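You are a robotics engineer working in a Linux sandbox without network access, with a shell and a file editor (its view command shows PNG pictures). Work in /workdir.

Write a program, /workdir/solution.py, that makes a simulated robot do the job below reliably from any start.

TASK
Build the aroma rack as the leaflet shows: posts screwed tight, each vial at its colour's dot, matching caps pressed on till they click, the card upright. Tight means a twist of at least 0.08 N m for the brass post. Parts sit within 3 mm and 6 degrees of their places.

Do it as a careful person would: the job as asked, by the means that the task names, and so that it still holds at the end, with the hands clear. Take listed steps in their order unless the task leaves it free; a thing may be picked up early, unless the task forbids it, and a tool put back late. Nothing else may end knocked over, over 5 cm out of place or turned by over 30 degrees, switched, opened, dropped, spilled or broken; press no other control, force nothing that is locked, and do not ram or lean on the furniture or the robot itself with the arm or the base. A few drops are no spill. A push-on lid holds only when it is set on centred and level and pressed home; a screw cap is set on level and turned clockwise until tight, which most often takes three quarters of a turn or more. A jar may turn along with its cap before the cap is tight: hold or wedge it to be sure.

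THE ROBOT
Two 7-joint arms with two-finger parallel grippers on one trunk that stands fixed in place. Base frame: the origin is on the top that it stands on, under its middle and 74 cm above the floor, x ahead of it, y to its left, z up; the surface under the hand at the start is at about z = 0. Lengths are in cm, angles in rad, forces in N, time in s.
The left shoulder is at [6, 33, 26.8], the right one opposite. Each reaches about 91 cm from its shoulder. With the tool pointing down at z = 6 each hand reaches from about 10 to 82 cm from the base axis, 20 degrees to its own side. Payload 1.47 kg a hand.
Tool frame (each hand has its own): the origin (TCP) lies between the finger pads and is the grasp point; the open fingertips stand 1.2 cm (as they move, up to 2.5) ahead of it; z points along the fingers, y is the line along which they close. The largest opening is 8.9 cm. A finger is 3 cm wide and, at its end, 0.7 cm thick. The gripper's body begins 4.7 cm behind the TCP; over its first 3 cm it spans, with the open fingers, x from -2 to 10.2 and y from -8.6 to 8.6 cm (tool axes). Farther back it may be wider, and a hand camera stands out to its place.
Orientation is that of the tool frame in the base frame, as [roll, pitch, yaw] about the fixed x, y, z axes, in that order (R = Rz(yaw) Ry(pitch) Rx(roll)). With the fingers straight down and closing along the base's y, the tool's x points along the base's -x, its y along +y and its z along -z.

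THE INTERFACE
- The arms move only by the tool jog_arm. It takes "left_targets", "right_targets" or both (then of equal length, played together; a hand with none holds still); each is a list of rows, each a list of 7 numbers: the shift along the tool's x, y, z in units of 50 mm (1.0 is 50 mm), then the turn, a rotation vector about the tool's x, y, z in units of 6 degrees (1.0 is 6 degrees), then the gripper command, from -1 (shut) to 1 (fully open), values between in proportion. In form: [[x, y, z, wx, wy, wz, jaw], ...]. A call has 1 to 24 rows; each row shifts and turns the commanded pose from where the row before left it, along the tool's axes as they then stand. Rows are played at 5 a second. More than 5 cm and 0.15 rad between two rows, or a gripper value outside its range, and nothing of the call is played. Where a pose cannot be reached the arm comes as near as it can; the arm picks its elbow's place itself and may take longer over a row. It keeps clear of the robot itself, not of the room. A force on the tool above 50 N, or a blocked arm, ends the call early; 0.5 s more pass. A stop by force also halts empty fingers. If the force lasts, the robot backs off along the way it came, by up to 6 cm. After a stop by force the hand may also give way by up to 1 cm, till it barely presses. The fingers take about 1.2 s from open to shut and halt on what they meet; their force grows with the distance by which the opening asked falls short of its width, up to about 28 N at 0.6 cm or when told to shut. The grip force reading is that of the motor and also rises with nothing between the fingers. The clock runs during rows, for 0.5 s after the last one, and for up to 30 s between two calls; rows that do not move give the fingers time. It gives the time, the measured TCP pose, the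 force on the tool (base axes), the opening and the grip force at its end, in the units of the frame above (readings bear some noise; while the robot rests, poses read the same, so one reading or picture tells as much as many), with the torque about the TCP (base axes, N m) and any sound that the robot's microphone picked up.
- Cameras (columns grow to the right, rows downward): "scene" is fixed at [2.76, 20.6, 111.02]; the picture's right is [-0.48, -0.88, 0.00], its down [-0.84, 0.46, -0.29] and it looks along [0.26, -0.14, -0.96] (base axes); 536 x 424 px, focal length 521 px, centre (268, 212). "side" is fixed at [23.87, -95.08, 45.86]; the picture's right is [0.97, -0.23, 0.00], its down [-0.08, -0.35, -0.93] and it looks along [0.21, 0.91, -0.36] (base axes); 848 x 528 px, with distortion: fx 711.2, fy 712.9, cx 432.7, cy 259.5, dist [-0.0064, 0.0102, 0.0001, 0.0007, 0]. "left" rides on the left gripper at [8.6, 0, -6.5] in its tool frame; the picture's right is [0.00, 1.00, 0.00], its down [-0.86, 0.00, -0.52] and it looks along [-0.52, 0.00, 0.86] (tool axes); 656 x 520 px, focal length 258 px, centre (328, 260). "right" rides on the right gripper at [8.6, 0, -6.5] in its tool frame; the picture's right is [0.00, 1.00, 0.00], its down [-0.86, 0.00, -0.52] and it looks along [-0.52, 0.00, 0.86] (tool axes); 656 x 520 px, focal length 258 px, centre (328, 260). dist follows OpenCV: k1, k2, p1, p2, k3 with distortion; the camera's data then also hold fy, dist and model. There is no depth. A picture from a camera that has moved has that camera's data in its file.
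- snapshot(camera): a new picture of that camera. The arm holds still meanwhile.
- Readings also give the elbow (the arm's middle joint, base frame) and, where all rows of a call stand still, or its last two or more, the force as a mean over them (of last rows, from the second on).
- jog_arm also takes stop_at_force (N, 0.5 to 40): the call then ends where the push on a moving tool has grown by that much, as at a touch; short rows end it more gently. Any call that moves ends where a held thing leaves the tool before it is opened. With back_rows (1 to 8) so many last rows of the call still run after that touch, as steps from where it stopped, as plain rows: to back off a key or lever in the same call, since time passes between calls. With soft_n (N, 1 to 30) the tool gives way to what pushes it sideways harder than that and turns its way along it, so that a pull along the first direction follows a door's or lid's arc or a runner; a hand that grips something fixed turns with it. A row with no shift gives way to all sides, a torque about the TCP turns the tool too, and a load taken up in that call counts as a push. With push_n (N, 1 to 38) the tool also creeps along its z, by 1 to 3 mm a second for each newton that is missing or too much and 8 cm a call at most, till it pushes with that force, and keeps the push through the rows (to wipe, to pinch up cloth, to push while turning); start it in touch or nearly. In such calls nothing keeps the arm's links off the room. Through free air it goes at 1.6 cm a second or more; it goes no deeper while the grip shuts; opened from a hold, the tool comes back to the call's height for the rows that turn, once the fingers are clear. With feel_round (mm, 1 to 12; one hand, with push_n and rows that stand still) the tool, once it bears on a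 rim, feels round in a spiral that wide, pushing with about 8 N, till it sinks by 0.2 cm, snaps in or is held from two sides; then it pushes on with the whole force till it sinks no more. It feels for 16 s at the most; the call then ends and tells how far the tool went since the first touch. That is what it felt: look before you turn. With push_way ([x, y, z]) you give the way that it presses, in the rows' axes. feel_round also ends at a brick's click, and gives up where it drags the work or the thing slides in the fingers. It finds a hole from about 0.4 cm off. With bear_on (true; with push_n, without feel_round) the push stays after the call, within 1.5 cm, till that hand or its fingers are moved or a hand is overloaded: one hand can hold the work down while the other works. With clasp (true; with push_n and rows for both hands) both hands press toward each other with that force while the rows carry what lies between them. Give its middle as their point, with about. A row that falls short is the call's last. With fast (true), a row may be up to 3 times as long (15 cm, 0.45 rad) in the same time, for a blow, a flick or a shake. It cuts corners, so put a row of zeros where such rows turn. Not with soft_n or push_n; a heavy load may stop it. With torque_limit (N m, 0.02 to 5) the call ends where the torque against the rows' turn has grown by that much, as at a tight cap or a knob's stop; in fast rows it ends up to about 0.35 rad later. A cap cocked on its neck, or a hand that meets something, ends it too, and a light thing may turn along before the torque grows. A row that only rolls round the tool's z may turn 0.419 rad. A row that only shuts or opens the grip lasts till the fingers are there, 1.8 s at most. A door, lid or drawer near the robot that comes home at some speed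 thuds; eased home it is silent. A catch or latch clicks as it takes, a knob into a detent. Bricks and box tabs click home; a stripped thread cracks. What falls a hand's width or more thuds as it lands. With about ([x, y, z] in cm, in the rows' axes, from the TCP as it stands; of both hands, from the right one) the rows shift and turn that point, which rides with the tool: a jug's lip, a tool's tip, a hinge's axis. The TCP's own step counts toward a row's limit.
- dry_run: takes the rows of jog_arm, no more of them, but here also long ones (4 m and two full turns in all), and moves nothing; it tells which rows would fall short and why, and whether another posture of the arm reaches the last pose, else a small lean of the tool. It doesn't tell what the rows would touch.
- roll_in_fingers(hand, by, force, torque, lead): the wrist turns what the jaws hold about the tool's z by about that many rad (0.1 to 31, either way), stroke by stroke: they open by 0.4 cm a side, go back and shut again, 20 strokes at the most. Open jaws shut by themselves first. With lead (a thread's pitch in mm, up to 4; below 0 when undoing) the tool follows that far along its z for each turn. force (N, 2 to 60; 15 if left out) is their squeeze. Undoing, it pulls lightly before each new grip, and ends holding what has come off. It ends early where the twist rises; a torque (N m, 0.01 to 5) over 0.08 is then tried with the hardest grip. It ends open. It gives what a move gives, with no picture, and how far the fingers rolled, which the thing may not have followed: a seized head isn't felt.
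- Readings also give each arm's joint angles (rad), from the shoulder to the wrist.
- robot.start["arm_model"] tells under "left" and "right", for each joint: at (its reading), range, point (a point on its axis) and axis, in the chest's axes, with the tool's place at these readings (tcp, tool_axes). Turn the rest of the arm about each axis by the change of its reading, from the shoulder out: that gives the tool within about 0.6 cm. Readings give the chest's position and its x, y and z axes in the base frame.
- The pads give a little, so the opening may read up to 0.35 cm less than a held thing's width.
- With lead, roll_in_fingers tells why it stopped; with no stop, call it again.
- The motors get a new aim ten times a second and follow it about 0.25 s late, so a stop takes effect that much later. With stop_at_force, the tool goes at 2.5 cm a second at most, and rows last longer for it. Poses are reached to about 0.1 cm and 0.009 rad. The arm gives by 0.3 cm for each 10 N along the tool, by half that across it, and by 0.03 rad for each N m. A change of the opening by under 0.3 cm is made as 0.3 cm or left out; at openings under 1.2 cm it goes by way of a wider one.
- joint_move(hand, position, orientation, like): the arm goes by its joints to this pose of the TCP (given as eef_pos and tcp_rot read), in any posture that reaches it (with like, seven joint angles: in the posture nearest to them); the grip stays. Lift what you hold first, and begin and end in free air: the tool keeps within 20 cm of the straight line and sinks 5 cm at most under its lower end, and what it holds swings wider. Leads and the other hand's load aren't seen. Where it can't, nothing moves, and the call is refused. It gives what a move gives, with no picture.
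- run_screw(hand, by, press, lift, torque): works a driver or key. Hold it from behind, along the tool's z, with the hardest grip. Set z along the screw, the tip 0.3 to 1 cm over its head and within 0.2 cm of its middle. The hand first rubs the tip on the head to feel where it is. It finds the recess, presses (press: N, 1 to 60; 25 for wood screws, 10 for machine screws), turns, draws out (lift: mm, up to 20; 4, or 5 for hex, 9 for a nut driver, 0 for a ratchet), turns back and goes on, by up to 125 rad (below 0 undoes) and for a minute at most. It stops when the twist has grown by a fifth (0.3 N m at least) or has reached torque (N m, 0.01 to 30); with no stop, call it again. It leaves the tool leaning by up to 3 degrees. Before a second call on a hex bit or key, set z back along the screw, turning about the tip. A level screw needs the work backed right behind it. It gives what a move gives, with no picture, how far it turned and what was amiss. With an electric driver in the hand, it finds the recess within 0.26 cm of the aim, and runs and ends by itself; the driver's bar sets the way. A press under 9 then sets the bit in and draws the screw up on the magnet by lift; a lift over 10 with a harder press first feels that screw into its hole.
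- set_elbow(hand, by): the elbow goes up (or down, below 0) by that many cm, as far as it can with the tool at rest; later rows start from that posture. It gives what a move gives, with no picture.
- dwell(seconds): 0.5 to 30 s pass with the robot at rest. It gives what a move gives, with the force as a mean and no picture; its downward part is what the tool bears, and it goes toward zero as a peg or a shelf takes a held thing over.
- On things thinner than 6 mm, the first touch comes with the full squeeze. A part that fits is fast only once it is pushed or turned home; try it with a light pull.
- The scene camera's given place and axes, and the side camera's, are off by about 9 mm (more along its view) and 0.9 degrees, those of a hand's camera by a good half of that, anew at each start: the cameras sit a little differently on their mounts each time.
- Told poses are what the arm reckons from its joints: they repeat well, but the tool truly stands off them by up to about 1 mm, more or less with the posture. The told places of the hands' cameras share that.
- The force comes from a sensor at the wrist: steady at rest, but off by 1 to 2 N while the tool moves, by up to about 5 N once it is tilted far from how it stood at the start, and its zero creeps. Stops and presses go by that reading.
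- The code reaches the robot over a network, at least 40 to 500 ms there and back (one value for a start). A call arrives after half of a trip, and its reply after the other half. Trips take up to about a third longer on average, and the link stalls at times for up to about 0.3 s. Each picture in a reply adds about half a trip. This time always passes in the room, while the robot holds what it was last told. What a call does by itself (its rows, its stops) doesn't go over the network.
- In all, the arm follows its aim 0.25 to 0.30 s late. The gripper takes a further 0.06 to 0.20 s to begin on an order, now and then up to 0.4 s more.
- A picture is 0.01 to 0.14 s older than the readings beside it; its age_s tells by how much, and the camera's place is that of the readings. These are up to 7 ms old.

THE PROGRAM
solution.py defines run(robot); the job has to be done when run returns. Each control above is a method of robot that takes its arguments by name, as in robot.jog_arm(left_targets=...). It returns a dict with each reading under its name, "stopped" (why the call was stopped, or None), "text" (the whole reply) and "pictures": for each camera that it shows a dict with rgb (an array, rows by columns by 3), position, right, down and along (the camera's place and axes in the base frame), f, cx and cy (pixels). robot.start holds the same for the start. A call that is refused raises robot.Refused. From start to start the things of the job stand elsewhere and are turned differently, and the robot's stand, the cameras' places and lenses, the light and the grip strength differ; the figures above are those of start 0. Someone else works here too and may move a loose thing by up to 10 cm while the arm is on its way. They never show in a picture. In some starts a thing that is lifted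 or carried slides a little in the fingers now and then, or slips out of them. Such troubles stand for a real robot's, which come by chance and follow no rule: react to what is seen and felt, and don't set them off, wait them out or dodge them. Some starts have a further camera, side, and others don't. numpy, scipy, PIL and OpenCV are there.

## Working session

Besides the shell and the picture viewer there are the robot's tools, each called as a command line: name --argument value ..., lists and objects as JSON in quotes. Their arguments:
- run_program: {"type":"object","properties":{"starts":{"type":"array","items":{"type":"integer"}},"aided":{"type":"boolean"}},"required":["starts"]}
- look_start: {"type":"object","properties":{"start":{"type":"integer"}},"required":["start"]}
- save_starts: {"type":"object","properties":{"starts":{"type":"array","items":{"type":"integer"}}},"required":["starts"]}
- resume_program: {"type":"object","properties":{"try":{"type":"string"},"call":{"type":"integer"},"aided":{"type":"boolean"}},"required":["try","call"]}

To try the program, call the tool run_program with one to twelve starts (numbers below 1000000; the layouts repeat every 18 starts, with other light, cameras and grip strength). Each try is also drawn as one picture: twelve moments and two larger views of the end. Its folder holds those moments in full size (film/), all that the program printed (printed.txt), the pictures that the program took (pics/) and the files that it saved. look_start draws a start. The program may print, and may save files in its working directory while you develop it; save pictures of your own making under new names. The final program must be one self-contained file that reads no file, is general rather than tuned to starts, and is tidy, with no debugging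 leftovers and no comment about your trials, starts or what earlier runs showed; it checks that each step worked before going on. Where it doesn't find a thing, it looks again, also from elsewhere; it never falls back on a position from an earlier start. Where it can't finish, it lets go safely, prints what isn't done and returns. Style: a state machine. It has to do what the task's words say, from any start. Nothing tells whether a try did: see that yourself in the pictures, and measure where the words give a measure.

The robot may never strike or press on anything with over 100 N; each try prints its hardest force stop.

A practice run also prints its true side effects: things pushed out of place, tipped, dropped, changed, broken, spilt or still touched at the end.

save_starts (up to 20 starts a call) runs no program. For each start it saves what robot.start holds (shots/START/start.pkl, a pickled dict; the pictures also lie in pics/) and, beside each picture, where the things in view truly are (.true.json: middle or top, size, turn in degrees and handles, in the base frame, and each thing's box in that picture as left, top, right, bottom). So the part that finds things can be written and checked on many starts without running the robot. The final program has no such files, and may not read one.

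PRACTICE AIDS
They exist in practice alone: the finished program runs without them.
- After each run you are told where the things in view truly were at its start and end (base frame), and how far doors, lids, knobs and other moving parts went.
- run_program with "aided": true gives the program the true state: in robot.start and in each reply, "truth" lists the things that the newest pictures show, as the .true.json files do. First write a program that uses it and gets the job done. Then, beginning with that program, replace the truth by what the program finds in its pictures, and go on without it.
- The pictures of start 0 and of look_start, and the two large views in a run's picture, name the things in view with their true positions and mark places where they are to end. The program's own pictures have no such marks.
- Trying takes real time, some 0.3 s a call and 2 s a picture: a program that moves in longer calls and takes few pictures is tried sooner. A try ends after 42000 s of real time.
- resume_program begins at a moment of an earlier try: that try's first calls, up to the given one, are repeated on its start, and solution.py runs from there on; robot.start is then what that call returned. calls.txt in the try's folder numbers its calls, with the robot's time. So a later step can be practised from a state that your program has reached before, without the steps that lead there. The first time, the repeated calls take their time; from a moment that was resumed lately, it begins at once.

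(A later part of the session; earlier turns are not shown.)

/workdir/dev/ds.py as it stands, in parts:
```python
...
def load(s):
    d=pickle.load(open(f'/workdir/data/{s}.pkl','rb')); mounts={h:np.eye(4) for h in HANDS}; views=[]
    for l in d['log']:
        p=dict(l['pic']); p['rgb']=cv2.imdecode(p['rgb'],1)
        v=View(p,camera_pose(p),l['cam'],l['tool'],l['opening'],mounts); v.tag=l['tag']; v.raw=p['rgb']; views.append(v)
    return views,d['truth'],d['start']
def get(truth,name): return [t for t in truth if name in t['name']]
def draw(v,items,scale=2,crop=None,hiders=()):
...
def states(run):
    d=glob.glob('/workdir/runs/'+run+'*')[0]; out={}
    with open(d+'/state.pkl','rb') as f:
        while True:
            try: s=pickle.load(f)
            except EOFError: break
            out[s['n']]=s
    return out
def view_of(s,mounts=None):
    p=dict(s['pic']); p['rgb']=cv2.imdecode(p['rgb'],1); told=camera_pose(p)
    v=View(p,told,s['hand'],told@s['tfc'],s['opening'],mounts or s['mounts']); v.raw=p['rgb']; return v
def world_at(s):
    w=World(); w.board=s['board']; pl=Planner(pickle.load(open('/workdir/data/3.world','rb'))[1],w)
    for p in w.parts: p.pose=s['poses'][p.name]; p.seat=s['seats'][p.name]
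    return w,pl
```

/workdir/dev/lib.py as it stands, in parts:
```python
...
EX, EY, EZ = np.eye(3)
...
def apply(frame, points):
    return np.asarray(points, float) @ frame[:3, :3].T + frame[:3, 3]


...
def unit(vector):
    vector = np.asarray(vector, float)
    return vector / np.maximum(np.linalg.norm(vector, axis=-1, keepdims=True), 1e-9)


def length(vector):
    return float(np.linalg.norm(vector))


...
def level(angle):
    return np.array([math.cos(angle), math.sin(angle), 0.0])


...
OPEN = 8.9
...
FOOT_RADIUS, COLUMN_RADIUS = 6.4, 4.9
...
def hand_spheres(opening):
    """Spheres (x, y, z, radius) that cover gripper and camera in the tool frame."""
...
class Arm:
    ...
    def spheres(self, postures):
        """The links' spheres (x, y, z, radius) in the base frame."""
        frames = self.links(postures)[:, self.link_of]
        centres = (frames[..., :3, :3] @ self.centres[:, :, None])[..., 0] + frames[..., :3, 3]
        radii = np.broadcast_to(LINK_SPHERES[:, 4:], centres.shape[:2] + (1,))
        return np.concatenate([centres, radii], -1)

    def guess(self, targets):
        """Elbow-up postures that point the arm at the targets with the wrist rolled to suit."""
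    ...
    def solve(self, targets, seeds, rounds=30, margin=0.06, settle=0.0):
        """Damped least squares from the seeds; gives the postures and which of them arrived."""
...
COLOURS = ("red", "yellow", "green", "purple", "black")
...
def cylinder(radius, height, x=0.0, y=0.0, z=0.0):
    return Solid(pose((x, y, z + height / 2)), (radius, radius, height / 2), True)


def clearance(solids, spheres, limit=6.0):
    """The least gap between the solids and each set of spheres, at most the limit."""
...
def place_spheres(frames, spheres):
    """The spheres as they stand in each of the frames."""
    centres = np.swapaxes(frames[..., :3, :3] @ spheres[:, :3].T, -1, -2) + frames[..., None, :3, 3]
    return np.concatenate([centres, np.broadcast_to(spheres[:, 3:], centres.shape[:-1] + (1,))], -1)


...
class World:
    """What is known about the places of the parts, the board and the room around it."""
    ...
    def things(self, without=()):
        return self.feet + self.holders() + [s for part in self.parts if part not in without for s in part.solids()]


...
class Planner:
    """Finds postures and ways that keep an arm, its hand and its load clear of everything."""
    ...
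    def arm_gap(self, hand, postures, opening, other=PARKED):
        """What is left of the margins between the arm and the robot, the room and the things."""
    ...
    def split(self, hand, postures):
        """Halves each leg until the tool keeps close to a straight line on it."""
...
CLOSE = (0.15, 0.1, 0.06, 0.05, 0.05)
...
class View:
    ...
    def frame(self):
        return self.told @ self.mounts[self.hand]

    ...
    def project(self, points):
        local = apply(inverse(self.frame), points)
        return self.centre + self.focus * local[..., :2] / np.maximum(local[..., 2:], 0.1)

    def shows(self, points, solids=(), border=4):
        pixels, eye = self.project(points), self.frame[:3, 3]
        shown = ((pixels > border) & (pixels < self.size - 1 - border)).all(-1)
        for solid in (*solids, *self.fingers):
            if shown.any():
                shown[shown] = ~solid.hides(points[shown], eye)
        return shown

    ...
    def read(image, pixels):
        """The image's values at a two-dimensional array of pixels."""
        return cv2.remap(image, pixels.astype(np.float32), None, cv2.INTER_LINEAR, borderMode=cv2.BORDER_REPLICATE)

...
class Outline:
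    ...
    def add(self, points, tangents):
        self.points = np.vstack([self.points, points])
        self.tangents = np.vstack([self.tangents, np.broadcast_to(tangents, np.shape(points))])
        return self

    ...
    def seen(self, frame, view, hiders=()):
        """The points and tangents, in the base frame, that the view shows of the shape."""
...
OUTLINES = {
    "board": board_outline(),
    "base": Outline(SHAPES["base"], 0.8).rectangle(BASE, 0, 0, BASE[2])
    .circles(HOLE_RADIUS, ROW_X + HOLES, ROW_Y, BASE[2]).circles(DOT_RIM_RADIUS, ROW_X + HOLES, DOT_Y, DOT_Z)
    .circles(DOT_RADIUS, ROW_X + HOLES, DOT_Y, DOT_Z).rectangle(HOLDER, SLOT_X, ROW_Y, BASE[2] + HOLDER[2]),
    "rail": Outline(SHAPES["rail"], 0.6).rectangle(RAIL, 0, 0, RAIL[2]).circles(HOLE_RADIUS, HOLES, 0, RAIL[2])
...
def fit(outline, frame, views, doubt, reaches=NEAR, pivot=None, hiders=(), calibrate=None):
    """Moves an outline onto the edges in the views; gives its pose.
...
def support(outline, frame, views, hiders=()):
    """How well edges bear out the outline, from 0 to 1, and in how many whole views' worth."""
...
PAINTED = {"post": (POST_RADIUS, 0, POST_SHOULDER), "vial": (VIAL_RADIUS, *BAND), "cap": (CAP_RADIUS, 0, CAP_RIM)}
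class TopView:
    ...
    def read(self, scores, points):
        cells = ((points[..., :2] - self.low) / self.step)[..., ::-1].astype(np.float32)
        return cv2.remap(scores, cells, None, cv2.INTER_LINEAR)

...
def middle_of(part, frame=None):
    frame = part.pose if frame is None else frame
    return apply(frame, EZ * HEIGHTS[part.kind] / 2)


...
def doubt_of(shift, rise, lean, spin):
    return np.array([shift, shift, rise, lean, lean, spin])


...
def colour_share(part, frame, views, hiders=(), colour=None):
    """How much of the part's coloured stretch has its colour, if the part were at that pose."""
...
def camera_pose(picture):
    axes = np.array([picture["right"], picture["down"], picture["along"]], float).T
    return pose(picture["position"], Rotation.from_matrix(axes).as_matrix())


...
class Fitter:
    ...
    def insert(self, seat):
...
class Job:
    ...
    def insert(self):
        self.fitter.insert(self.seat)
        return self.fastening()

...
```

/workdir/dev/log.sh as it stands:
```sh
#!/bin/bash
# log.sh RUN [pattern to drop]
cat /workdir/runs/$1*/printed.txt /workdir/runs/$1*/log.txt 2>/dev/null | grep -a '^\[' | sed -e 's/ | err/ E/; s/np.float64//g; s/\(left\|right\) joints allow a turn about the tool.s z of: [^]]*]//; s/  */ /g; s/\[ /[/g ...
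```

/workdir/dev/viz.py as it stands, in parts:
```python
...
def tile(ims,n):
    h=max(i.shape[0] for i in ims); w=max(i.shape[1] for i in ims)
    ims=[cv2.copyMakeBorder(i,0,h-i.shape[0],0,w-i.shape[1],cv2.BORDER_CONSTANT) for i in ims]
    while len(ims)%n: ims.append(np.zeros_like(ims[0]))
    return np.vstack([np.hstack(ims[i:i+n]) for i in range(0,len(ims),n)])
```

```bash
cd /workdir/dev; python - <<'E'
import sys; sys.path.insert(0,'/workdir/dev')
from ds import *
import re
w=World(); pl=Planner(pickle.load(open('/workdir/data/3.world','rb'))[1],w)
o=pickle.load(open('../runs/022_start0/dry.pkl','rb'))
H=hand_spheres(OPEN); groups={'fing':H[(H[:,0]<3)&(H[:,3]<1.45)],'body':H[(H[:,0]<3)&(H[:,3]>=1.45)],'cam':H[H[:,0]>=3]}
for x in o:
    m=re.search(r'row ([0-9, ]+) \(row (\d+): ([^;]*);',x['text'])
    if not m: continue
    rows=[int(v) for v in m.group(1).split(',')]; k=rows[-1]
    while k-1 in rows: k-=1
    if x['foot']==x['hand'] or k<4: continue
    why=m.group(3) if int(m.group(2))==k else '?'
    col=pl.arms[x['foot']].foot; T=np.array(x['poses'][k-1:k]); q,c=pl.arms[x['hand']].solve(T,pl.arms[x['hand']].guess(T),40,0.02,0.3)
    colm=[cylinder(COLUMN_RADIUS,32,col[0],col[1])]
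    if x['z']==30 and 'body' not in why: continue
    print(x['hand'][0],x['z'],x['yaw'],x['b'],'r',round(length(T[0][:2,3]-col[:2]),1),{k:float(clearance(colm,place_spheres(T,g),20.)[0].round(1)) for k,g in groups.items()},'wrist',clearance(colm,pl.arms[x['hand']].spheres(q)[:,pl.arms['left'].link_of>=5],20.)[0].round(1),'armgap',pl.arm_gap(x['hand'],q,OPEN)[0].round(1),c[0],why[:25])
E
```

```text
l 4 -40 0 r 13.0 {'fing': 3.9, 'body': 3.4, 'cam': 10.9} wrist 3.7 armgap 2.4 True ?
l 4 -40 45 r 16.0 {'fing': 1.7, 'body': 5.7, 'cam': 11.1} wrist 6.7 armgap 0.7 True the arm would meet the ro
l 4 -40 90 r 13.0 {'fing': 2.5, 'body': 3.1, 'cam': 2.6} wrist 3.7 armgap 1.5 True the arm would meet the ro
l 4 0 0 r 13.0 {'fing': 7.4, 'body': 4.5, 'cam': 11.7} wrist 3.7 armgap 2.9 True ?
l 4 0 45 r 13.0 {'fing': 3.2, 'body': 3.3, 'cam': 10.7} wrist 3.7 armgap 2.2 True the arm would meet the ro
l 4 0 90 r 15.0 {'fing': 0.6, 'body': 4.7, 'cam': 9.8} wrist 5.7 armgap -0.3 True ?
l 4 40 0 r 13.0 {'fing': 3.9, 'body': 3.4, 'cam': 10.9} wrist 3.7 armgap 2.4 True ?
l 4 40 45 r 13.0 {'fing': 7.0, 'body': 4.4, 'cam': 11.7} wrist 3.7 armgap 2.8 True the arm would meet the ro
l 4 40 90 r 13.0 {'fing': 2.5, 'body': 3.1, 'cam': 10.4} wrist 3.7 armgap 1.5 True ?
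l 16 -40 0 r 13.0 {'fing': 3.9, 'body': 3.4, 'cam': 10.9} wrist 4.0 armgap 1.6 True ?
l 16 -40 45 r 15.0 {'fing': 0.7, 'body': 4.7, 'cam': 10.2} wrist 6.0 armgap -0.1 True the arm would meet the ot
l 16 -40 90 r 12.0 {'fing': 1.8, 'body': 2.1, 'cam': 1.9} wrist 3.1 armgap -2.0 True the arm would meet the ot
l 16 0 0 r 13.0 {'fing': 7.4, 'body': 4.5, 'cam': 11.7} wrist 4.0 armgap 1.6 True ?
l 16 0 45 r 12.0 {'fing': 2.5, 'body': 2.3, 'cam': 9.7} wrist 3.1 armgap -0.5 True the arm would meet the ot
l 16 0 90 r 15.0 {'fing': 0.6, 'body': 4.7, 'cam': 9.8} wrist 6.0 armgap -0.5 True the arm would meet the ot
l 16 40 0 r 13.0 {'fing': 3.9, 'body': 3.4, 'cam': 10.9} wrist 4.0 armgap 1.6 True ?
l 16 40 45 r 14.0 {'fing': 8.0, 'body': 5.4, 'cam': 12.7} wrist 5.0 armgap 1.4 True the arm would meet the ot
l 16 40 90 r 12.0 {'fing': 1.8, 'body': 2.1, 'cam': 9.5} wrist 3.1 armgap -2.0 True the arm would meet the ot
l 4 80 0 r 16.0 {'fing': 1.9, 'body': 5.7, 'cam': 11.5} wrist 6.3 armgap 0.9 True ?
l 4 80 45 r 12.0 {'fing': 3.5, 'body': 2.5, 'cam': 10.1} wrist 2.7 armgap 1.5 True the arm would meet the ot
l 4 80 90 r 12.0 {'fing': 5.7, 'body': 3.2, 'cam': 10.6} wrist 2.7 armgap 1.1 True ?
l 4 120 0 r 17.0 {'fing': 4.6, 'body': 6.8, 'cam': 7.3} wrist 7.1 armgap 3.6 True ?
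l 4 120 45 r 15.0 {'fing': 1.3, 'body': 4.7, 'cam': 10.9} wrist 5.7 armgap 0.3 True the arm would meet the ro
l 16 80 0 r 14.0 {'fing': -0.0, 'body': 3.7, 'cam': 9.6} wrist 5.0 armgap -0.7 True ?
l 16 80 45 r 13.0 {'fing': 4.4, 'body': 3.5, 'cam': 11.1} wrist 4.0 armgap 0.4 True the arm would meet the ot
l 16 80 90 r 13.0 {'fing': 6.6, 'body': 4.2, 'cam': 11.6} wrist 4.0 armgap -1.0 True the arm would meet the ot
l 16 120 0 r 16.0 {'fing': 3.7, 'body': 5.8, 'cam': 6.5} wrist 7.0 armgap 2.9 True ?
l 16 120 45 r 15.0 {'fing': 1.3, 'body': 4.7, 'cam': 10.9} wrist 6.0 armgap 0.3 True the arm would meet the ot
l 16 120 90 r 23.0 {'fing': 14.2, 'body': 13.6, 'cam': 20.0} wrist 14.0 armgap -0.1 True the arm would meet the ro
l 4 -160 0 r 18.0 {'fing': 10.5, 'body': 8.9, 'cam': 3.0} wrist 7.9 armgap 2.0 True ?
l 4 -160 45 r 16.0 {'fing': 8.1, 'body': 6.8, 'cam': 1.6} wrist 6.7 armgap 0.6 True the arm would meet the ro
l 4 -120 0 r 15.0 {'fing': 2.8, 'body': 4.8, 'cam': 5.7} wrist 5.5 armgap 1.8 True ?
l 4 -120 45 r 18.0 {'fing': 10.9, 'body': 9.0, 'cam': 2.7} wrist 8.7 armgap 1.7 True the arm would meet the ro
l 4 -120 90 r 16.0 {'fing': 7.6, 'body': 6.6, 'cam': 2.2} wrist 6.7 armgap 1.2 True ?
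l 4 -80 0 r 16.0 {'fing': 1.9, 'body': 5.7, 'cam': 11.5} wrist 6.3 armgap 0.9 True ?
l 4 -80 45 r 13.0 {'fing': 1.8, 'body': 3.0, 'cam': 3.3} wrist 3.7 armgap 0.8 True the arm would meet the ro
l 4 -80 90 r 17.0 {'fing': 10.4, 'body': 8.2, 'cam': 1.5} wrist 7.7 armgap 0.5 True the arm would meet the ro
l 16 -160 0 r 18.0 {'fing': 10.5, 'body': 8.9, 'cam': 3.0} wrist 9.0 armgap 2.4 True ?
l 16 -160 45 r 17.0 {'fing': 9.1, 'body': 7.8, 'cam': 2.5} wrist 8.0 armgap 1.7 True the arm would meet the ot
l 16 -160 90 r 14.0 {'fing': 0.8, 'body': 3.7, 'cam': 6.4} wrist 5.0 armgap -0.2 True the arm would meet the ot
l 16 -120 0 r 13.0 {'fing': 1.1, 'body': 2.8, 'cam': 4.1} wrist 4.0 armgap 0.3 True ?
l 16 -120 45 r 18.0 {'fing': 10.9, 'body': 9.0, 'cam': 2.7} wrist 9.0 armgap 2.0 True the arm would meet the ot
l 16 -120 90 r 16.0 {'fing': 7.6, 'body': 6.6, 'cam': 2.2} wrist 7.0 armgap 0.6 True the arm would meet the ot
l 16 -80 0 r 14.0 {'fing': -0.0, 'body': 3.7, 'cam': 9.6} wrist 5.0 armgap -0.8 True ?
l 16 -80 45 r 13.0 {'fing': 1.8, 'body': 3.0, 'cam': 3.3} wrist 4.0 armgap 0.4 True the arm would meet the ot
l 16 -80 90 r 18.0 {'fing': 11.3, 'body': 9.2, 'cam': 2.5} wrist 9.0 armgap 1.4 True the arm would meet the ot
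r 4 0 0 r 13.0 {'fing': 7.4, 'body': 4.5, 'cam': 11.7} wrist 3.7 armgap 2.9 True ?
r 4 0 45 r 13.0 {'fing': 3.2, 'body': 3.3, 'cam': 10.7} wrist 3.7 armgap 2.2 True the arm would meet the ro
r 4 0 90 r 15.0 {'fing': 0.6, 'body': 4.7, 'cam': 9.8} wrist 5.7 armgap -0.4 True ?
r 16 0 0 r 13.0 {'fing': 7.4, 'body': 4.5, 'cam': 11.7} wrist 4.0 armgap 1.6 True ?
r 16 0 45 r 12.0 {'fing': 2.5, 'body': 2.3, 'cam': 9.7} wrist 3.1 armgap -0.5 True the arm would meet the ot
r 16 0 90 r 15.0 {'fing': 0.6, 'body': 4.7, 'cam': 9.8} wrist 6.0 armgap -0.5 True the arm would meet the ot
r 4 120 0 r 15.0 {'fing': 2.8, 'body': 4.8, 'cam': 5.7} wrist 5.5 armgap 1.8 True ?
r 4 120 45 r 18.0 {'fing': 10.9, 'body': 9.0, 'cam': 2.7} wrist 8.7 armgap 1.7 True the arm would meet the ro
r 4 120 90 r 16.0 {'fing': 7.6, 'body': 6.6, 'cam': 2.2} wrist 6.7 armgap 1.2 True ?
r 16 120 0 r 13.0 {'fing': 1.1, 'body': 2.8, 'cam': 4.1} wrist 4.0 armgap 0.3 True ?
r 16 120 45 r 18.0 {'fing': 10.9, 'body': 9.0, 'cam': 2.7} wrist 9.0 armgap 2.0 True the arm would meet the ot
r 16 120 90 r 16.0 {'fing': 7.6, 'body': 6.6, 'cam': 2.2} wrist 7.0 armgap 0.6 True the arm would meet the ot
r 4 -120 0 r 17.0 {'fing': 4.6, 'body': 6.8, 'cam': 7.3} wrist 7.1 armgap 3.6 True ?
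r 4 -120 45 r 15.0 {'fing': 1.3, 'body': 4.7, 'cam': 10.9} wrist 5.7 armgap 0.3 True the arm would meet the ro
r 16 -120 0 r 16.0 {'fing': 3.7, 'body': 5.8, 'cam': 6.5} wrist 7.0 armgap 2.9 True ?
r 16 -120 45 r 15.0 {'fing': 1.3, 'body': 4.7, 'cam': 10.9} wrist 6.0 armgap 0.3 True the arm would meet the ot
r 16 -120 90 r 21.0 {'fing': 12.3, 'body': 11.6, 'cam': 19.2} wrist 12.0 armgap 1.0 True ?
```

```bash
cd /workdir/dev; ./log.sh 021_start362 | grep -v 'no free way\|no view' | sed -n '14,70p' | cut -c1-170
```

```text
[105 228s p32] confirm post 1 0.82 [0.01 0.19 -0.02] E [0.01 -0.09 -0.01] tilt 90 est 89.7
[111 238s p34] confirm post 1 0.80 [-0. 0. -0.] E [0.03 -0.04 0.14] tilt 90 est 89.8
[111 238s p34] PLAN post 1 [[0. -0. 1. ]
[114 244s p35] confirm post 1 0.77 [-0.01 0.02 -0.01] E [0.01 -0.01 0.13] tilt 90 est 89.9
[117 251s p36] confirm post 1 0.74 [0. 0.01 -0.01] E [0.01 -0. 0.12] tilt 90 est 89.9
[118 254s p36] grip 1.56 27.80 [0.7 -0.23 0.49] 
[119 254s p37] in hand 0.61 [0.01 0.02 -0.01] [0.02 0.02 0.07] 1.56 E [0.06 0.04 0.08] tilt 90 est 90.0 true in hand [0.46 0.02 2.43]
[122 258s p38] in hand 0.69 [-0.01 0. -0.01] [0. -0.02 0.01] 1.56 E [0.04 0.03 0.12] tilt 90 est 89.9 true in hand [0.48 0.01 2.48]
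[126 266s p39] in hand 0.60 [0.02 0. -0.01] [0. 0.03 0.01] 1.56 E [0.06 -0.04 0.02] tilt 0 est 0.3 true in hand [0.55 0.03 2.43]
[128 273s p39] lowered ((0.0), (0.0)) [0.07 -0. 0. ] [-0.2 0.2 1.4] 
[131 277s p40] confirm post 1 0.64 [0.08 0.21 -0. ] E [0.06 0.1 0. ] tilt 0 est 0.0
[131 277s p40] PLAN post 1 seat right 0.00 0.00 0.00 6.00 
[136 288s p41] confirm post 1 0.76 [-0.02 0.04 -0. ] E [0.04 0.15 0. ] tilt 0 est 0.0
[139 295s p42] confirm post 1 0.75 [0.01 -0.03 0. ] E [0.06 0.12 0. ] tilt 0 est 0.1
[140 298s p42] grip 1.61 28.00 [-0.27 -0.48 -0.15] 
[141 298s p43] in hand 0.64 [-0.06 0.01 -0. ] [0.02 0.04 0. ] 1.61 E [0.06 0.13 -0. ] tilt 0 est 0.1 true in hand [-0.13 -0.02 1.42]
[144 302s p44] in hand 0.76 [0. 0. -0.04] [-0.01 0.01 -0. ] 1.61 E [0.01 0.13 -0.04] tilt 0 est 0.1 true in hand [-0.13 0.01 1.38]
[147 309s p45] in hand 0.74 [0. 0. -0.] [-0.01 0. -0. ] 1.61 E [-0.02 0.13 0.04] tilt 0 est 0.4 true in hand [0.08 -0.01 1.4 ]
[147 309s p45] confirm base 0.83 [0.05 0.06 -0. ] E [0.09 0.16 -0.59] tilt 0 est 0.2
[149 312s p46] in hand 0.70 [0. 0. 0.01] [-0. 0.01 -0. ] 1.61 E [-0.08 0.1 0.02] tilt 0 est 0.3 true in hand [0.08 -0.06 1.4 ]
[149 312s p46] confirm base 0.82 [-0.02 -0.05 -0. ] E [0.07 0.11 -0.59] tilt 0 est 0.1
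[151 316s p46] lowered ((0.0), (0.0)) [-0.06 0.06 0.72] [-0.2 -0.6 -1.1] 
[152 334s p46] coax 0 0.37 [0.04 -0.06 0.35] [-0.08 -1.33 6.62] | the right tool went since the first touch: [0.0, 0.01, -0.02] 
[153 394s p46] roll fingers rolled: 16.581 | strokes: 6 [-0.01 -0.16 -0.13] [1.66 0.44 -0.39 1.96 0.24 0.76 3.06] 
[154 439s p46] roll fingers rolled: 8.116 | strokes: 5 | stopped: the twist at the wrist rose to the torque asked for [0.13 -0.17 -0.28] [1.24 0.42 0.05 1.96 -0.03 0.75 1
[158 446s p47] confirm base 0.83 [0.1 -0.09 -0. ] E [0.07 0.13 -0.59] tilt 0 est 0.1
[158 446s p47] verify 0.74 [-0.03 -0.01 0.03] E [-0.02 0.1 0.07] tilt 0 est 0.3
[167 464s p49] confirm post 2 0.67 [0. -0. 0.01] E [-0.01 0.13 0.02] tilt 90 est 90.0
[167 464s p49] PLAN post 2 [[-0. -0. 1. ]
[173 478s p50] confirm post 2 0.76 [0.1 -0.06 0.01] E [0.06 0.08 0.02] tilt 90 est 90.3
[175 486s p50] touched [-0.02 0.01 0.57] 
[175 486s p50] TROUBLE take the post 2 could not be reached 
[190 520s p52] confirm post 2 0.67 [0. -0. 0.01] E [0.02 0.13 0.08] tilt 90 est 90.2
[199 537s p54] confirm post 2 0.69 [0. -0. 0.] E [-0.02 0.12 0.03] tilt 90 est 89.7
[199 537s p54] PLAN post 2 [[0. -0. 1. ]
[205 552s p55] confirm post 2 0.76 [0.14 -0.06 0.02] E [0.09 0.06 0.03] tilt 90 est 90.1
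[208 560s p56] confirm post 2 0.58 [-0.03 -0. 0.02] E [0.06 0.06 0.04] tilt 90 est 90.3
[209 562s p56] grip 1.61 28.60 [0.41 0.32 0.54] 
[210 562s p57] in hand 0.43 [-0.01 -0.01 0. ] [-0.01 -0.03 -0.01] 1.61 E [-0.01 0.13 0.03] tilt 90 est 90.3 true in hand [0.75 0.01 2.36]
[213 567s p58] in hand 0.53 [-0.03 0. -0.04] [-0. 0.02 -0. ] 1.61 E [-0.01 0.15 0.06] tilt 90 est 90.3 true in hand [0.74 0.03 2.35]
[214 567s p58] TROUBLE set_down joint_move was refused: it found no way there; nothing moved 
[217 572s p59] in hand 0.56 [-0.01 0. -0.01] [-0. 0.04 -0.01] 1.61 E [-0.02 0.12 0.1 ] tilt 90 est 89.9 true in hand [0.74 -0. 2.37]
[219 579s p59] lowered ((0.0), (0.0)) [0.08 -0.07 0.07] [0.3 -0.1 1. ] 
[222 583s p60] confirm post 2 0.77 [0.06 0.02 -0. ] E [-0.02 0.08 0.04] tilt 90 est 90.3
[229 600s p61] confirm post 2 0.73 [0. -0. 0.] E [-0.06 0.11 0.01] tilt 90 est 90.0
[229 600s p61] PLAN post 2 [[0. -0. 1. ]
[235 616s p62] confirm post 2 0.75 [0.06 0. 0.02] E [-0.01 0.11 0.01] tilt 90 est 90.3
[238 624s p63] confirm post 2 0.57 [-0.03 -0.01 0.03] E [-0.04 0.1 0.04] tilt 90 est 90.4
[240 629s p63] grip 1.61 27.50 [0.73 0.29 0.62] 
[241 629s p64] in hand 0.42 [-0.01 0.04 0. ] [-0.07 -0.02 -0.06] 1.61 E [-0.03 0.18 0.03] tilt 90 est 90.5 true in hand [0.75 -0.04 2.36]
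[244 634s p65] in hand 0.68 [1.14 0. 0.61] [0. 18.6 0.01] 1.61 E [-0.02 -0.11 -0.33] tilt 90 est 71.9 true in hand [0.75 -0.05 2.32]
[245 634s p65] TROUBLE set_down joint_move was refused: it found no way there; nothing moved 
[248 638s p66] in hand 0.71 [-0. 0. -0.] [0. -0.05 0.01] 1.61 E [-0.02 -0.11 -0.32] tilt 90 est 71.9 true in hand [0.76 -0.06 2.29]
[249 643s p66] lowered ((0.0), (0.0)) [0. 0.03 1.41] [1.7 0.5 1.7] 
[250 643s p67] in hand 0.61 [-0.02 0. -0.01] [0. -0.06 0.02] 1.61 E [-0.01 0.01 -0.27] tilt 107 est 88.6 true in hand [0.78 -0.01 2.38]
[251 645s p67] TROUBLE put_back the post 2 does not go down to its place 
[255 651s p67] TROUBLE locate the post 2 is nowhere to be seen 
```

```bash
cd /workdir/dev; cat > slides.py <<'E'
import re,glob,sys,numpy as np
for d in sorted(glob.glob('/workdir/runs/'+sys.argv[1]+'*')):
    prev=None; part=''
    L=''
    for fn in ('printed.txt','log.txt'):
        try: L+=open(d+'/'+fn,errors='ignore').read()
        except: pass
    n=0
    for l in L.splitlines():
        if ' PLAN ' in l: part=l.split('PLAN')[1][:14]
        if '] grip ' in l: prev=None
        if ' in hand ' in l and 'true in hand' in l:
            v=[np.array(x.split(),float) for x in re.findall(r'\[([-0-9. e+]*)\]',l)]
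            sc=float(l.split('in hand')[1].split()[0]); tr=v[-1]; n+=1
            if (prev is not None and np.abs(tr-prev[0]).max()>0.3) or np.abs(v[0]).max()>0.2 or np.abs(v[1]).max()>1.5:
                print(d[-3:],l.split(']')[0][1:],part,'sc',prev and prev[1],sc,'est',v[0],v[1],'true',None if prev is None else (tr-prev[0]).round(2),'err',v[2],re.search(r'tilt.*est \S+',l).group(0))
            prev=tr,sc
E
python slides.py 021; python slides.py 020; python slides.py 019
```

```text
362 244 634s p65  post 2 [[ 0.  sc 0.42 0.68 est [1.14 0.   0.61] [0.00e+00 1.86e+01 1.00e-02] true [ 0.   -0.01 -0.04] err [-0.02 -0.11 -0.33] tilt 90 est 71.9
367 659 1334s p183  black cap [[  sc None 0.7 est [-0.11 -0.   -0.04] [ 0.01 -2.73 -0.  ] true None err [0.02 0.03 0.16] tilt 0 est 2.9
368 501 1070s p141  purple cap se sc 0.87 0.77 est [-0.   0.  -0.3] [ 0.   -0.05  0.  ] true [-0.03  0.05 -0.34] err [ 0.06  0.06 -0.02] tilt 1 est 0.5
372 213 456s p60  post 2 [[ 0.  sc None 0.72 est [0.1  0.   0.07] [0.   2.11 0.  ] true None err [ 0.1  -0.13 -0.01] tilt 90 est 87.1
t15 173 370s p45  base [[-0.    sc 0.73 0.71 est [-0.11  0.   -0.05] [-0.  -1.8 -0. ] true [-0.06 -0.06 -0.12] err [ 0.1  -0.15 -0.09] tilt 3 est 1.7
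```

```bash
cd /workdir/dev; python - <<'E'
from ds import *
S=states('021_start363'); ims=[]
for n in (33,37):
    s=S[n]; w,pl=world_at(s); v=view_of(s); p=w.caps[1]
    ims.append(draw(v,[(OUTLINES['cap'],p.pose)],1,hiders=w.things([p])))
    print(support(OUTLINES['cap'],p.pose,[v],w.things([p])),colour_share(p,p.pose,[v],w.things([p])))
cv2.imwrite('/workdir/v/a.png',np.hstack(ims))
E
```

```text
(np.float64(0.744267652965498), 0.9285714285714286) 0.0019693016074597836
(np.float64(0.7673755554451833), 0.9285714285714286) 0.08438129723072052
```

View /workdir/v/a.png

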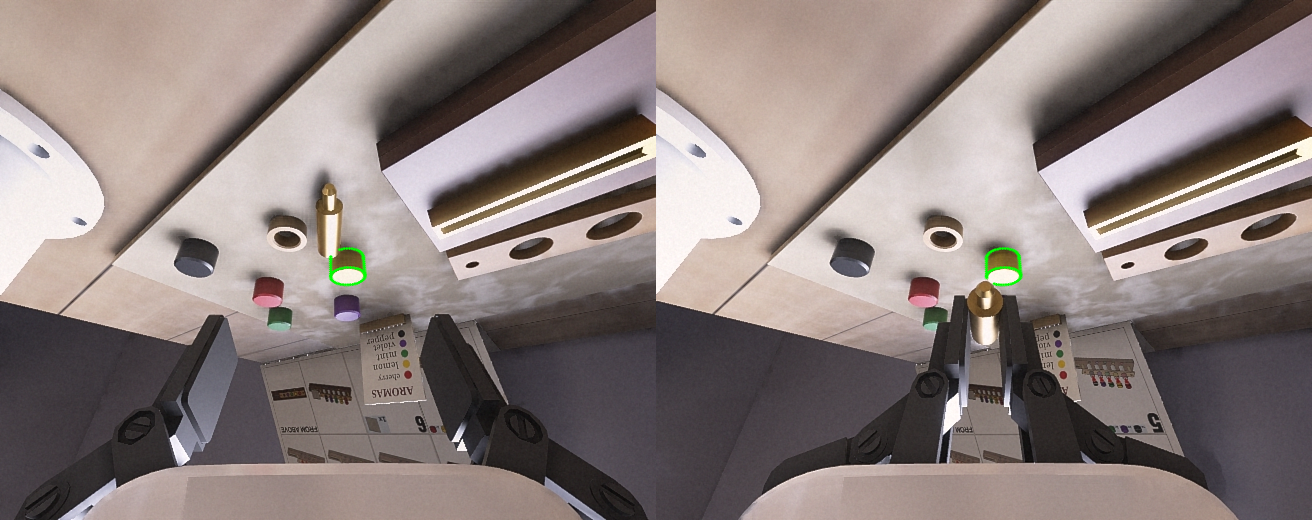

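```bash
cd /workdir/dev; cat > t29.py <<'E'
from ds import *
# collect colour samples of parts whose pose is borne out by the truth
NM=dict(zip(COLOURS,('cherry','lemon','mint','violet','pepper')))
out=[]
start=pickle.load(open('/workdir/data/3.world','rb'))[1]
for d in sorted(glob.glob('/workdir/runs/021*')):
    S=states(d.split('/')[-1])
    for n,s in S.items():
        if s['board'] is None or not s['truth'] or n%2: continue
        w,pl=world_at(s); v=None
        for p in w.vials+w.caps+w.posts:
            if p.pose is None or (s['load'] and s['load'][0]==p.name): continue
            name={'vial':NM.get(p.colour),'cap':f'{p.colour} vial cap','post':'post'}[p.kind]; c=middle_of(p)
            ts=[t for t in s['truth'] if name in t['name'] and length(c-t['centre'])<0.35]
            if not ts or length(camera_pose(s['pic'])[:3,3]-c)>28: continue
            v=v or view_of(s); hid=w.things([p]); o=OUTLINES[p.kind]
            if len(o.seen(p.pose,v,hid)[0])/len(o.points)<0.3: continue
            fr=fit(o,p.pose,[v],doubt_of(0.2,0.005,0.003,1e-3),CLOSE,hiders=hid)
            radius, low, high = PAINTED[p.kind]
            outward = np.array([level(angle) for angle in np.arange(16) * math.pi / 8]); shares = np.array([0.2, 0.4, 0.6, 0.8])
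            points = (radius * outward + np.multiply.outer(low + shares * (high - low), EZ)[:, None]).reshape(-1, 3); normals = np.tile(outward, (4, 1))
            if p.kind != "vial":
                points = np.vstack([points, 0.7 * radius * outward + high * EZ, 0.7 * radius * outward]); normals = np.vstack([normals, np.tile(EZ, (16, 1)), np.tile(-EZ, (16, 1))])
            points, normals = apply(fr, points), normals @ fr[:3, :3].T
            shown = v.shows(points, hid) & ((unit(v.frame[:3, 3] - points) * normals).sum(1) > 0.25)
            if shown.sum()<4: continue
            rgb=v.read(v.rgb,v.project(points[shown])[None])[0]
            out.append(dict(run=d[-3:],n=n,kind=p.kind,colour=p.colour,edge=support(o,fr,[v],hid)[0],share=colour_share(p,fr,[v],hid),rgb=rgb,bg=v.rgb[::16,::16][v.clear[::2,::2]>0]))
pickle.dump(out,open('/workdir/data/colours.pkl','wb'))
for kind in ('post','vial','cap'):
    for c in COLOURS if kind!='post' else [None]:
        a=[x for x in out if x['kind']==kind and x['colour']==c]
        print(kind,c,len(a),'share pct',np.percentile([x['share'] for x in a],[1,5,10,25,50]),'edge',np.percentile([x['edge'] for x in a],[1,5,10,25,50]))
E
time python t29.py
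```

```text
post None 420 share pct [0.36 0.58 0.61 0.71 0.79] edge [0.32 0.63 0.67 0.74 0.8 ]
vial red 86 share pct [0.42 0.67 0.74 0.86 0.94] edge [0.52 0.62 0.64 0.73 0.81]
vial yellow 75 share pct [0.   0.3  0.46 0.6  0.71] edge [0.6  0.63 0.65 0.73 0.78]
vial green 105 share pct [0.07 0.33 0.44 0.64 0.67] edge [0.59 0.67 0.7  0.75 0.8 ]
vial purple 63 share pct [0.08 0.26 0.44 0.67 0.79] edge [0.28 0.38 0.66 0.71 0.79]
vial black 100 share pct [0.49 0.69 0.71 0.79 0.83] edge [0.32 0.61 0.65 0.7  0.73]
cap red 238 share pct [0.5  0.7  0.74 0.92 0.99] edge [0.22 0.29 0.7  0.83 0.89]
cap yellow 293 share pct [0.   0.   0.   0.48 0.72] edge [0.52 0.65 0.69 0.74 0.86]
cap green 140 share pct [0.42 0.65 0.68 0.86 0.94] edge [0.6  0.71 0.75 0.81 0.88]
cap purple 188 share pct [0.   0.   0.54 0.77 0.88] edge [0.46 0.59 0.69 0.8  0.85]
cap black 231 share pct [0.53 0.59 0.68 0.82 0.96] edge [0.56 0.62 0.69 0.81 0.87]
real	1m7.109s
user	1m6.897s
sys	0m1.120s
```

```bash
cd /workdir/dev; python - <<'E'
from ds import *
out=pickle.load(open('/workdir/data/colours.pkl','rb'))
rows=[]
for c in ('yellow','purple','green'):
    a=sorted([x for x in out if x['colour']==c],key=lambda x:x['share'])
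    seen=set();k=0
    for x in a:
        if x['share']>0.35 or (x['run'],x['kind']) in seen: continue
        seen.add((x['run'],x['kind']))
        lab=cv2.cvtColor(x['rgb'][None].astype(np.float32),cv2.COLOR_RGB2Lab)[0]; o=np.argsort(lab[:,0]); bg=cv2.cvtColor(x['bg'][None].astype(np.float32),cv2.COLOR_RGB2Lab)[0]
        print(c,x['kind'],x['run'],x['n'],round(x['share'],2),round(x['edge'],2),[lab[o[int(f*(len(o)-1))]].round(0).astype(int).tolist() for f in (0.1,0.35,0.6,0.9)],'bg',np.median(bg,0).round(0))
E
```

```text
yellow cap 363 94 0.0 0.52 [[25, 3, 18], [30, 3, 23], [34, 4, 24], [36, 4, 24]] bg [57.  5.  5.]
yellow cap 364 50 0.0 0.09 [[12, 2, 9], [16, 3, 13], [18, 4, 14], [22, 4, 18]] bg [42.  2.  6.]
yellow cap 365 34 0.0 0.69 [[98, -9, 26], [99, -9, 29], [99, -8, 25], [99, -7, 21]] bg [93.  0.  3.]
yellow vial 370 116 0.0 0.7 [[22, 2, 18], [28, 3, 12], [32, 2, 24], [47, 1, 5]] bg [69.  3. 13.]
yellow vial 367 110 0.0 0.75 [[22, 1, 22], [24, 2, 24], [28, 2, 22], [29, 2, 24]] bg [38.  3.  8.]
yellow cap 372 68 0.05 0.76 [[27, 1, 21], [32, 2, 24], [92, -3, 14], [93, -4, 16]] bg [63.  2.  8.]
yellow cap 368 142 0.16 0.8 [[62, 5, 51], [99, -3, 9], [99, -2, 5], [100, 0, 0]] bg [67.  5. 11.]
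yellow vial 364 56 0.25 0.69 [[25, 3, 28], [34, 2, 20], [40, 3, 36], [42, 3, 33]] bg [48.  4.  6.]
yellow cap 370 70 0.3 0.5 [[22, 6, 19], [33, 6, 24], [69, 8, 41], [88, -5, 69]] bg [71.  3.  6.]
purple cap 363 36 0.0 0.48 [[33, 5, 19], [35, 8, 25], [36, 9, 27], [40, 5, 17]] bg [71.  4.  4.]
purple vial 372 138 0.04 0.31 [[16, 12, -6], [19, 12, -7], [22, -12, 13], [28, 8, 0]] bg [51.  4. 10.]
purple vial 370 156 0.1 0.25 [[19, 14, -9], [24, -6, 9], [26, 1, 2], [29, -14, 15]] bg [59.  5. 12.]
purple vial 367 168 0.25 0.36 [[14, -7, 7], [17, -10, 10], [22, 17, -17], [24, 12, -8]] bg [42.  4.  9.]
purple vial 364 130 0.26 0.31 [[16, 11, -8], [22, 13, -8], [23, -13, 11], [25, -11, 9]] bg [49.  4.  8.]
purple cap 367 150 0.31 0.79 [[11, 9, -7], [12, 11, -8], [13, 12, -10], [15, 12, -7]] bg [59.  3. 12.]
green vial 372 52 0.0 0.21 [[14, 3, 10], [21, 6, 17], [23, 6, 18], [28, 8, 22]] bg [43.  5.  9.]
green vial 370 112 0.07 0.81 [[27, -10, 15], [33, -7, 16], [34, -9, 16], [41, -4, 14]] bg [58.  4. 11.]
green vial 364 102 0.22 0.8 [[27, -9, 12], [35, -14, 14], [39, -3, 10], [42, -4, 10]] bg [46.  3.  7.]
green vial 367 168 0.29 0.64 [[18, -10, 11], [23, -11, 14], [26, -11, 12], [34, -8, 11]] bg [42.  4.  9.]
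```

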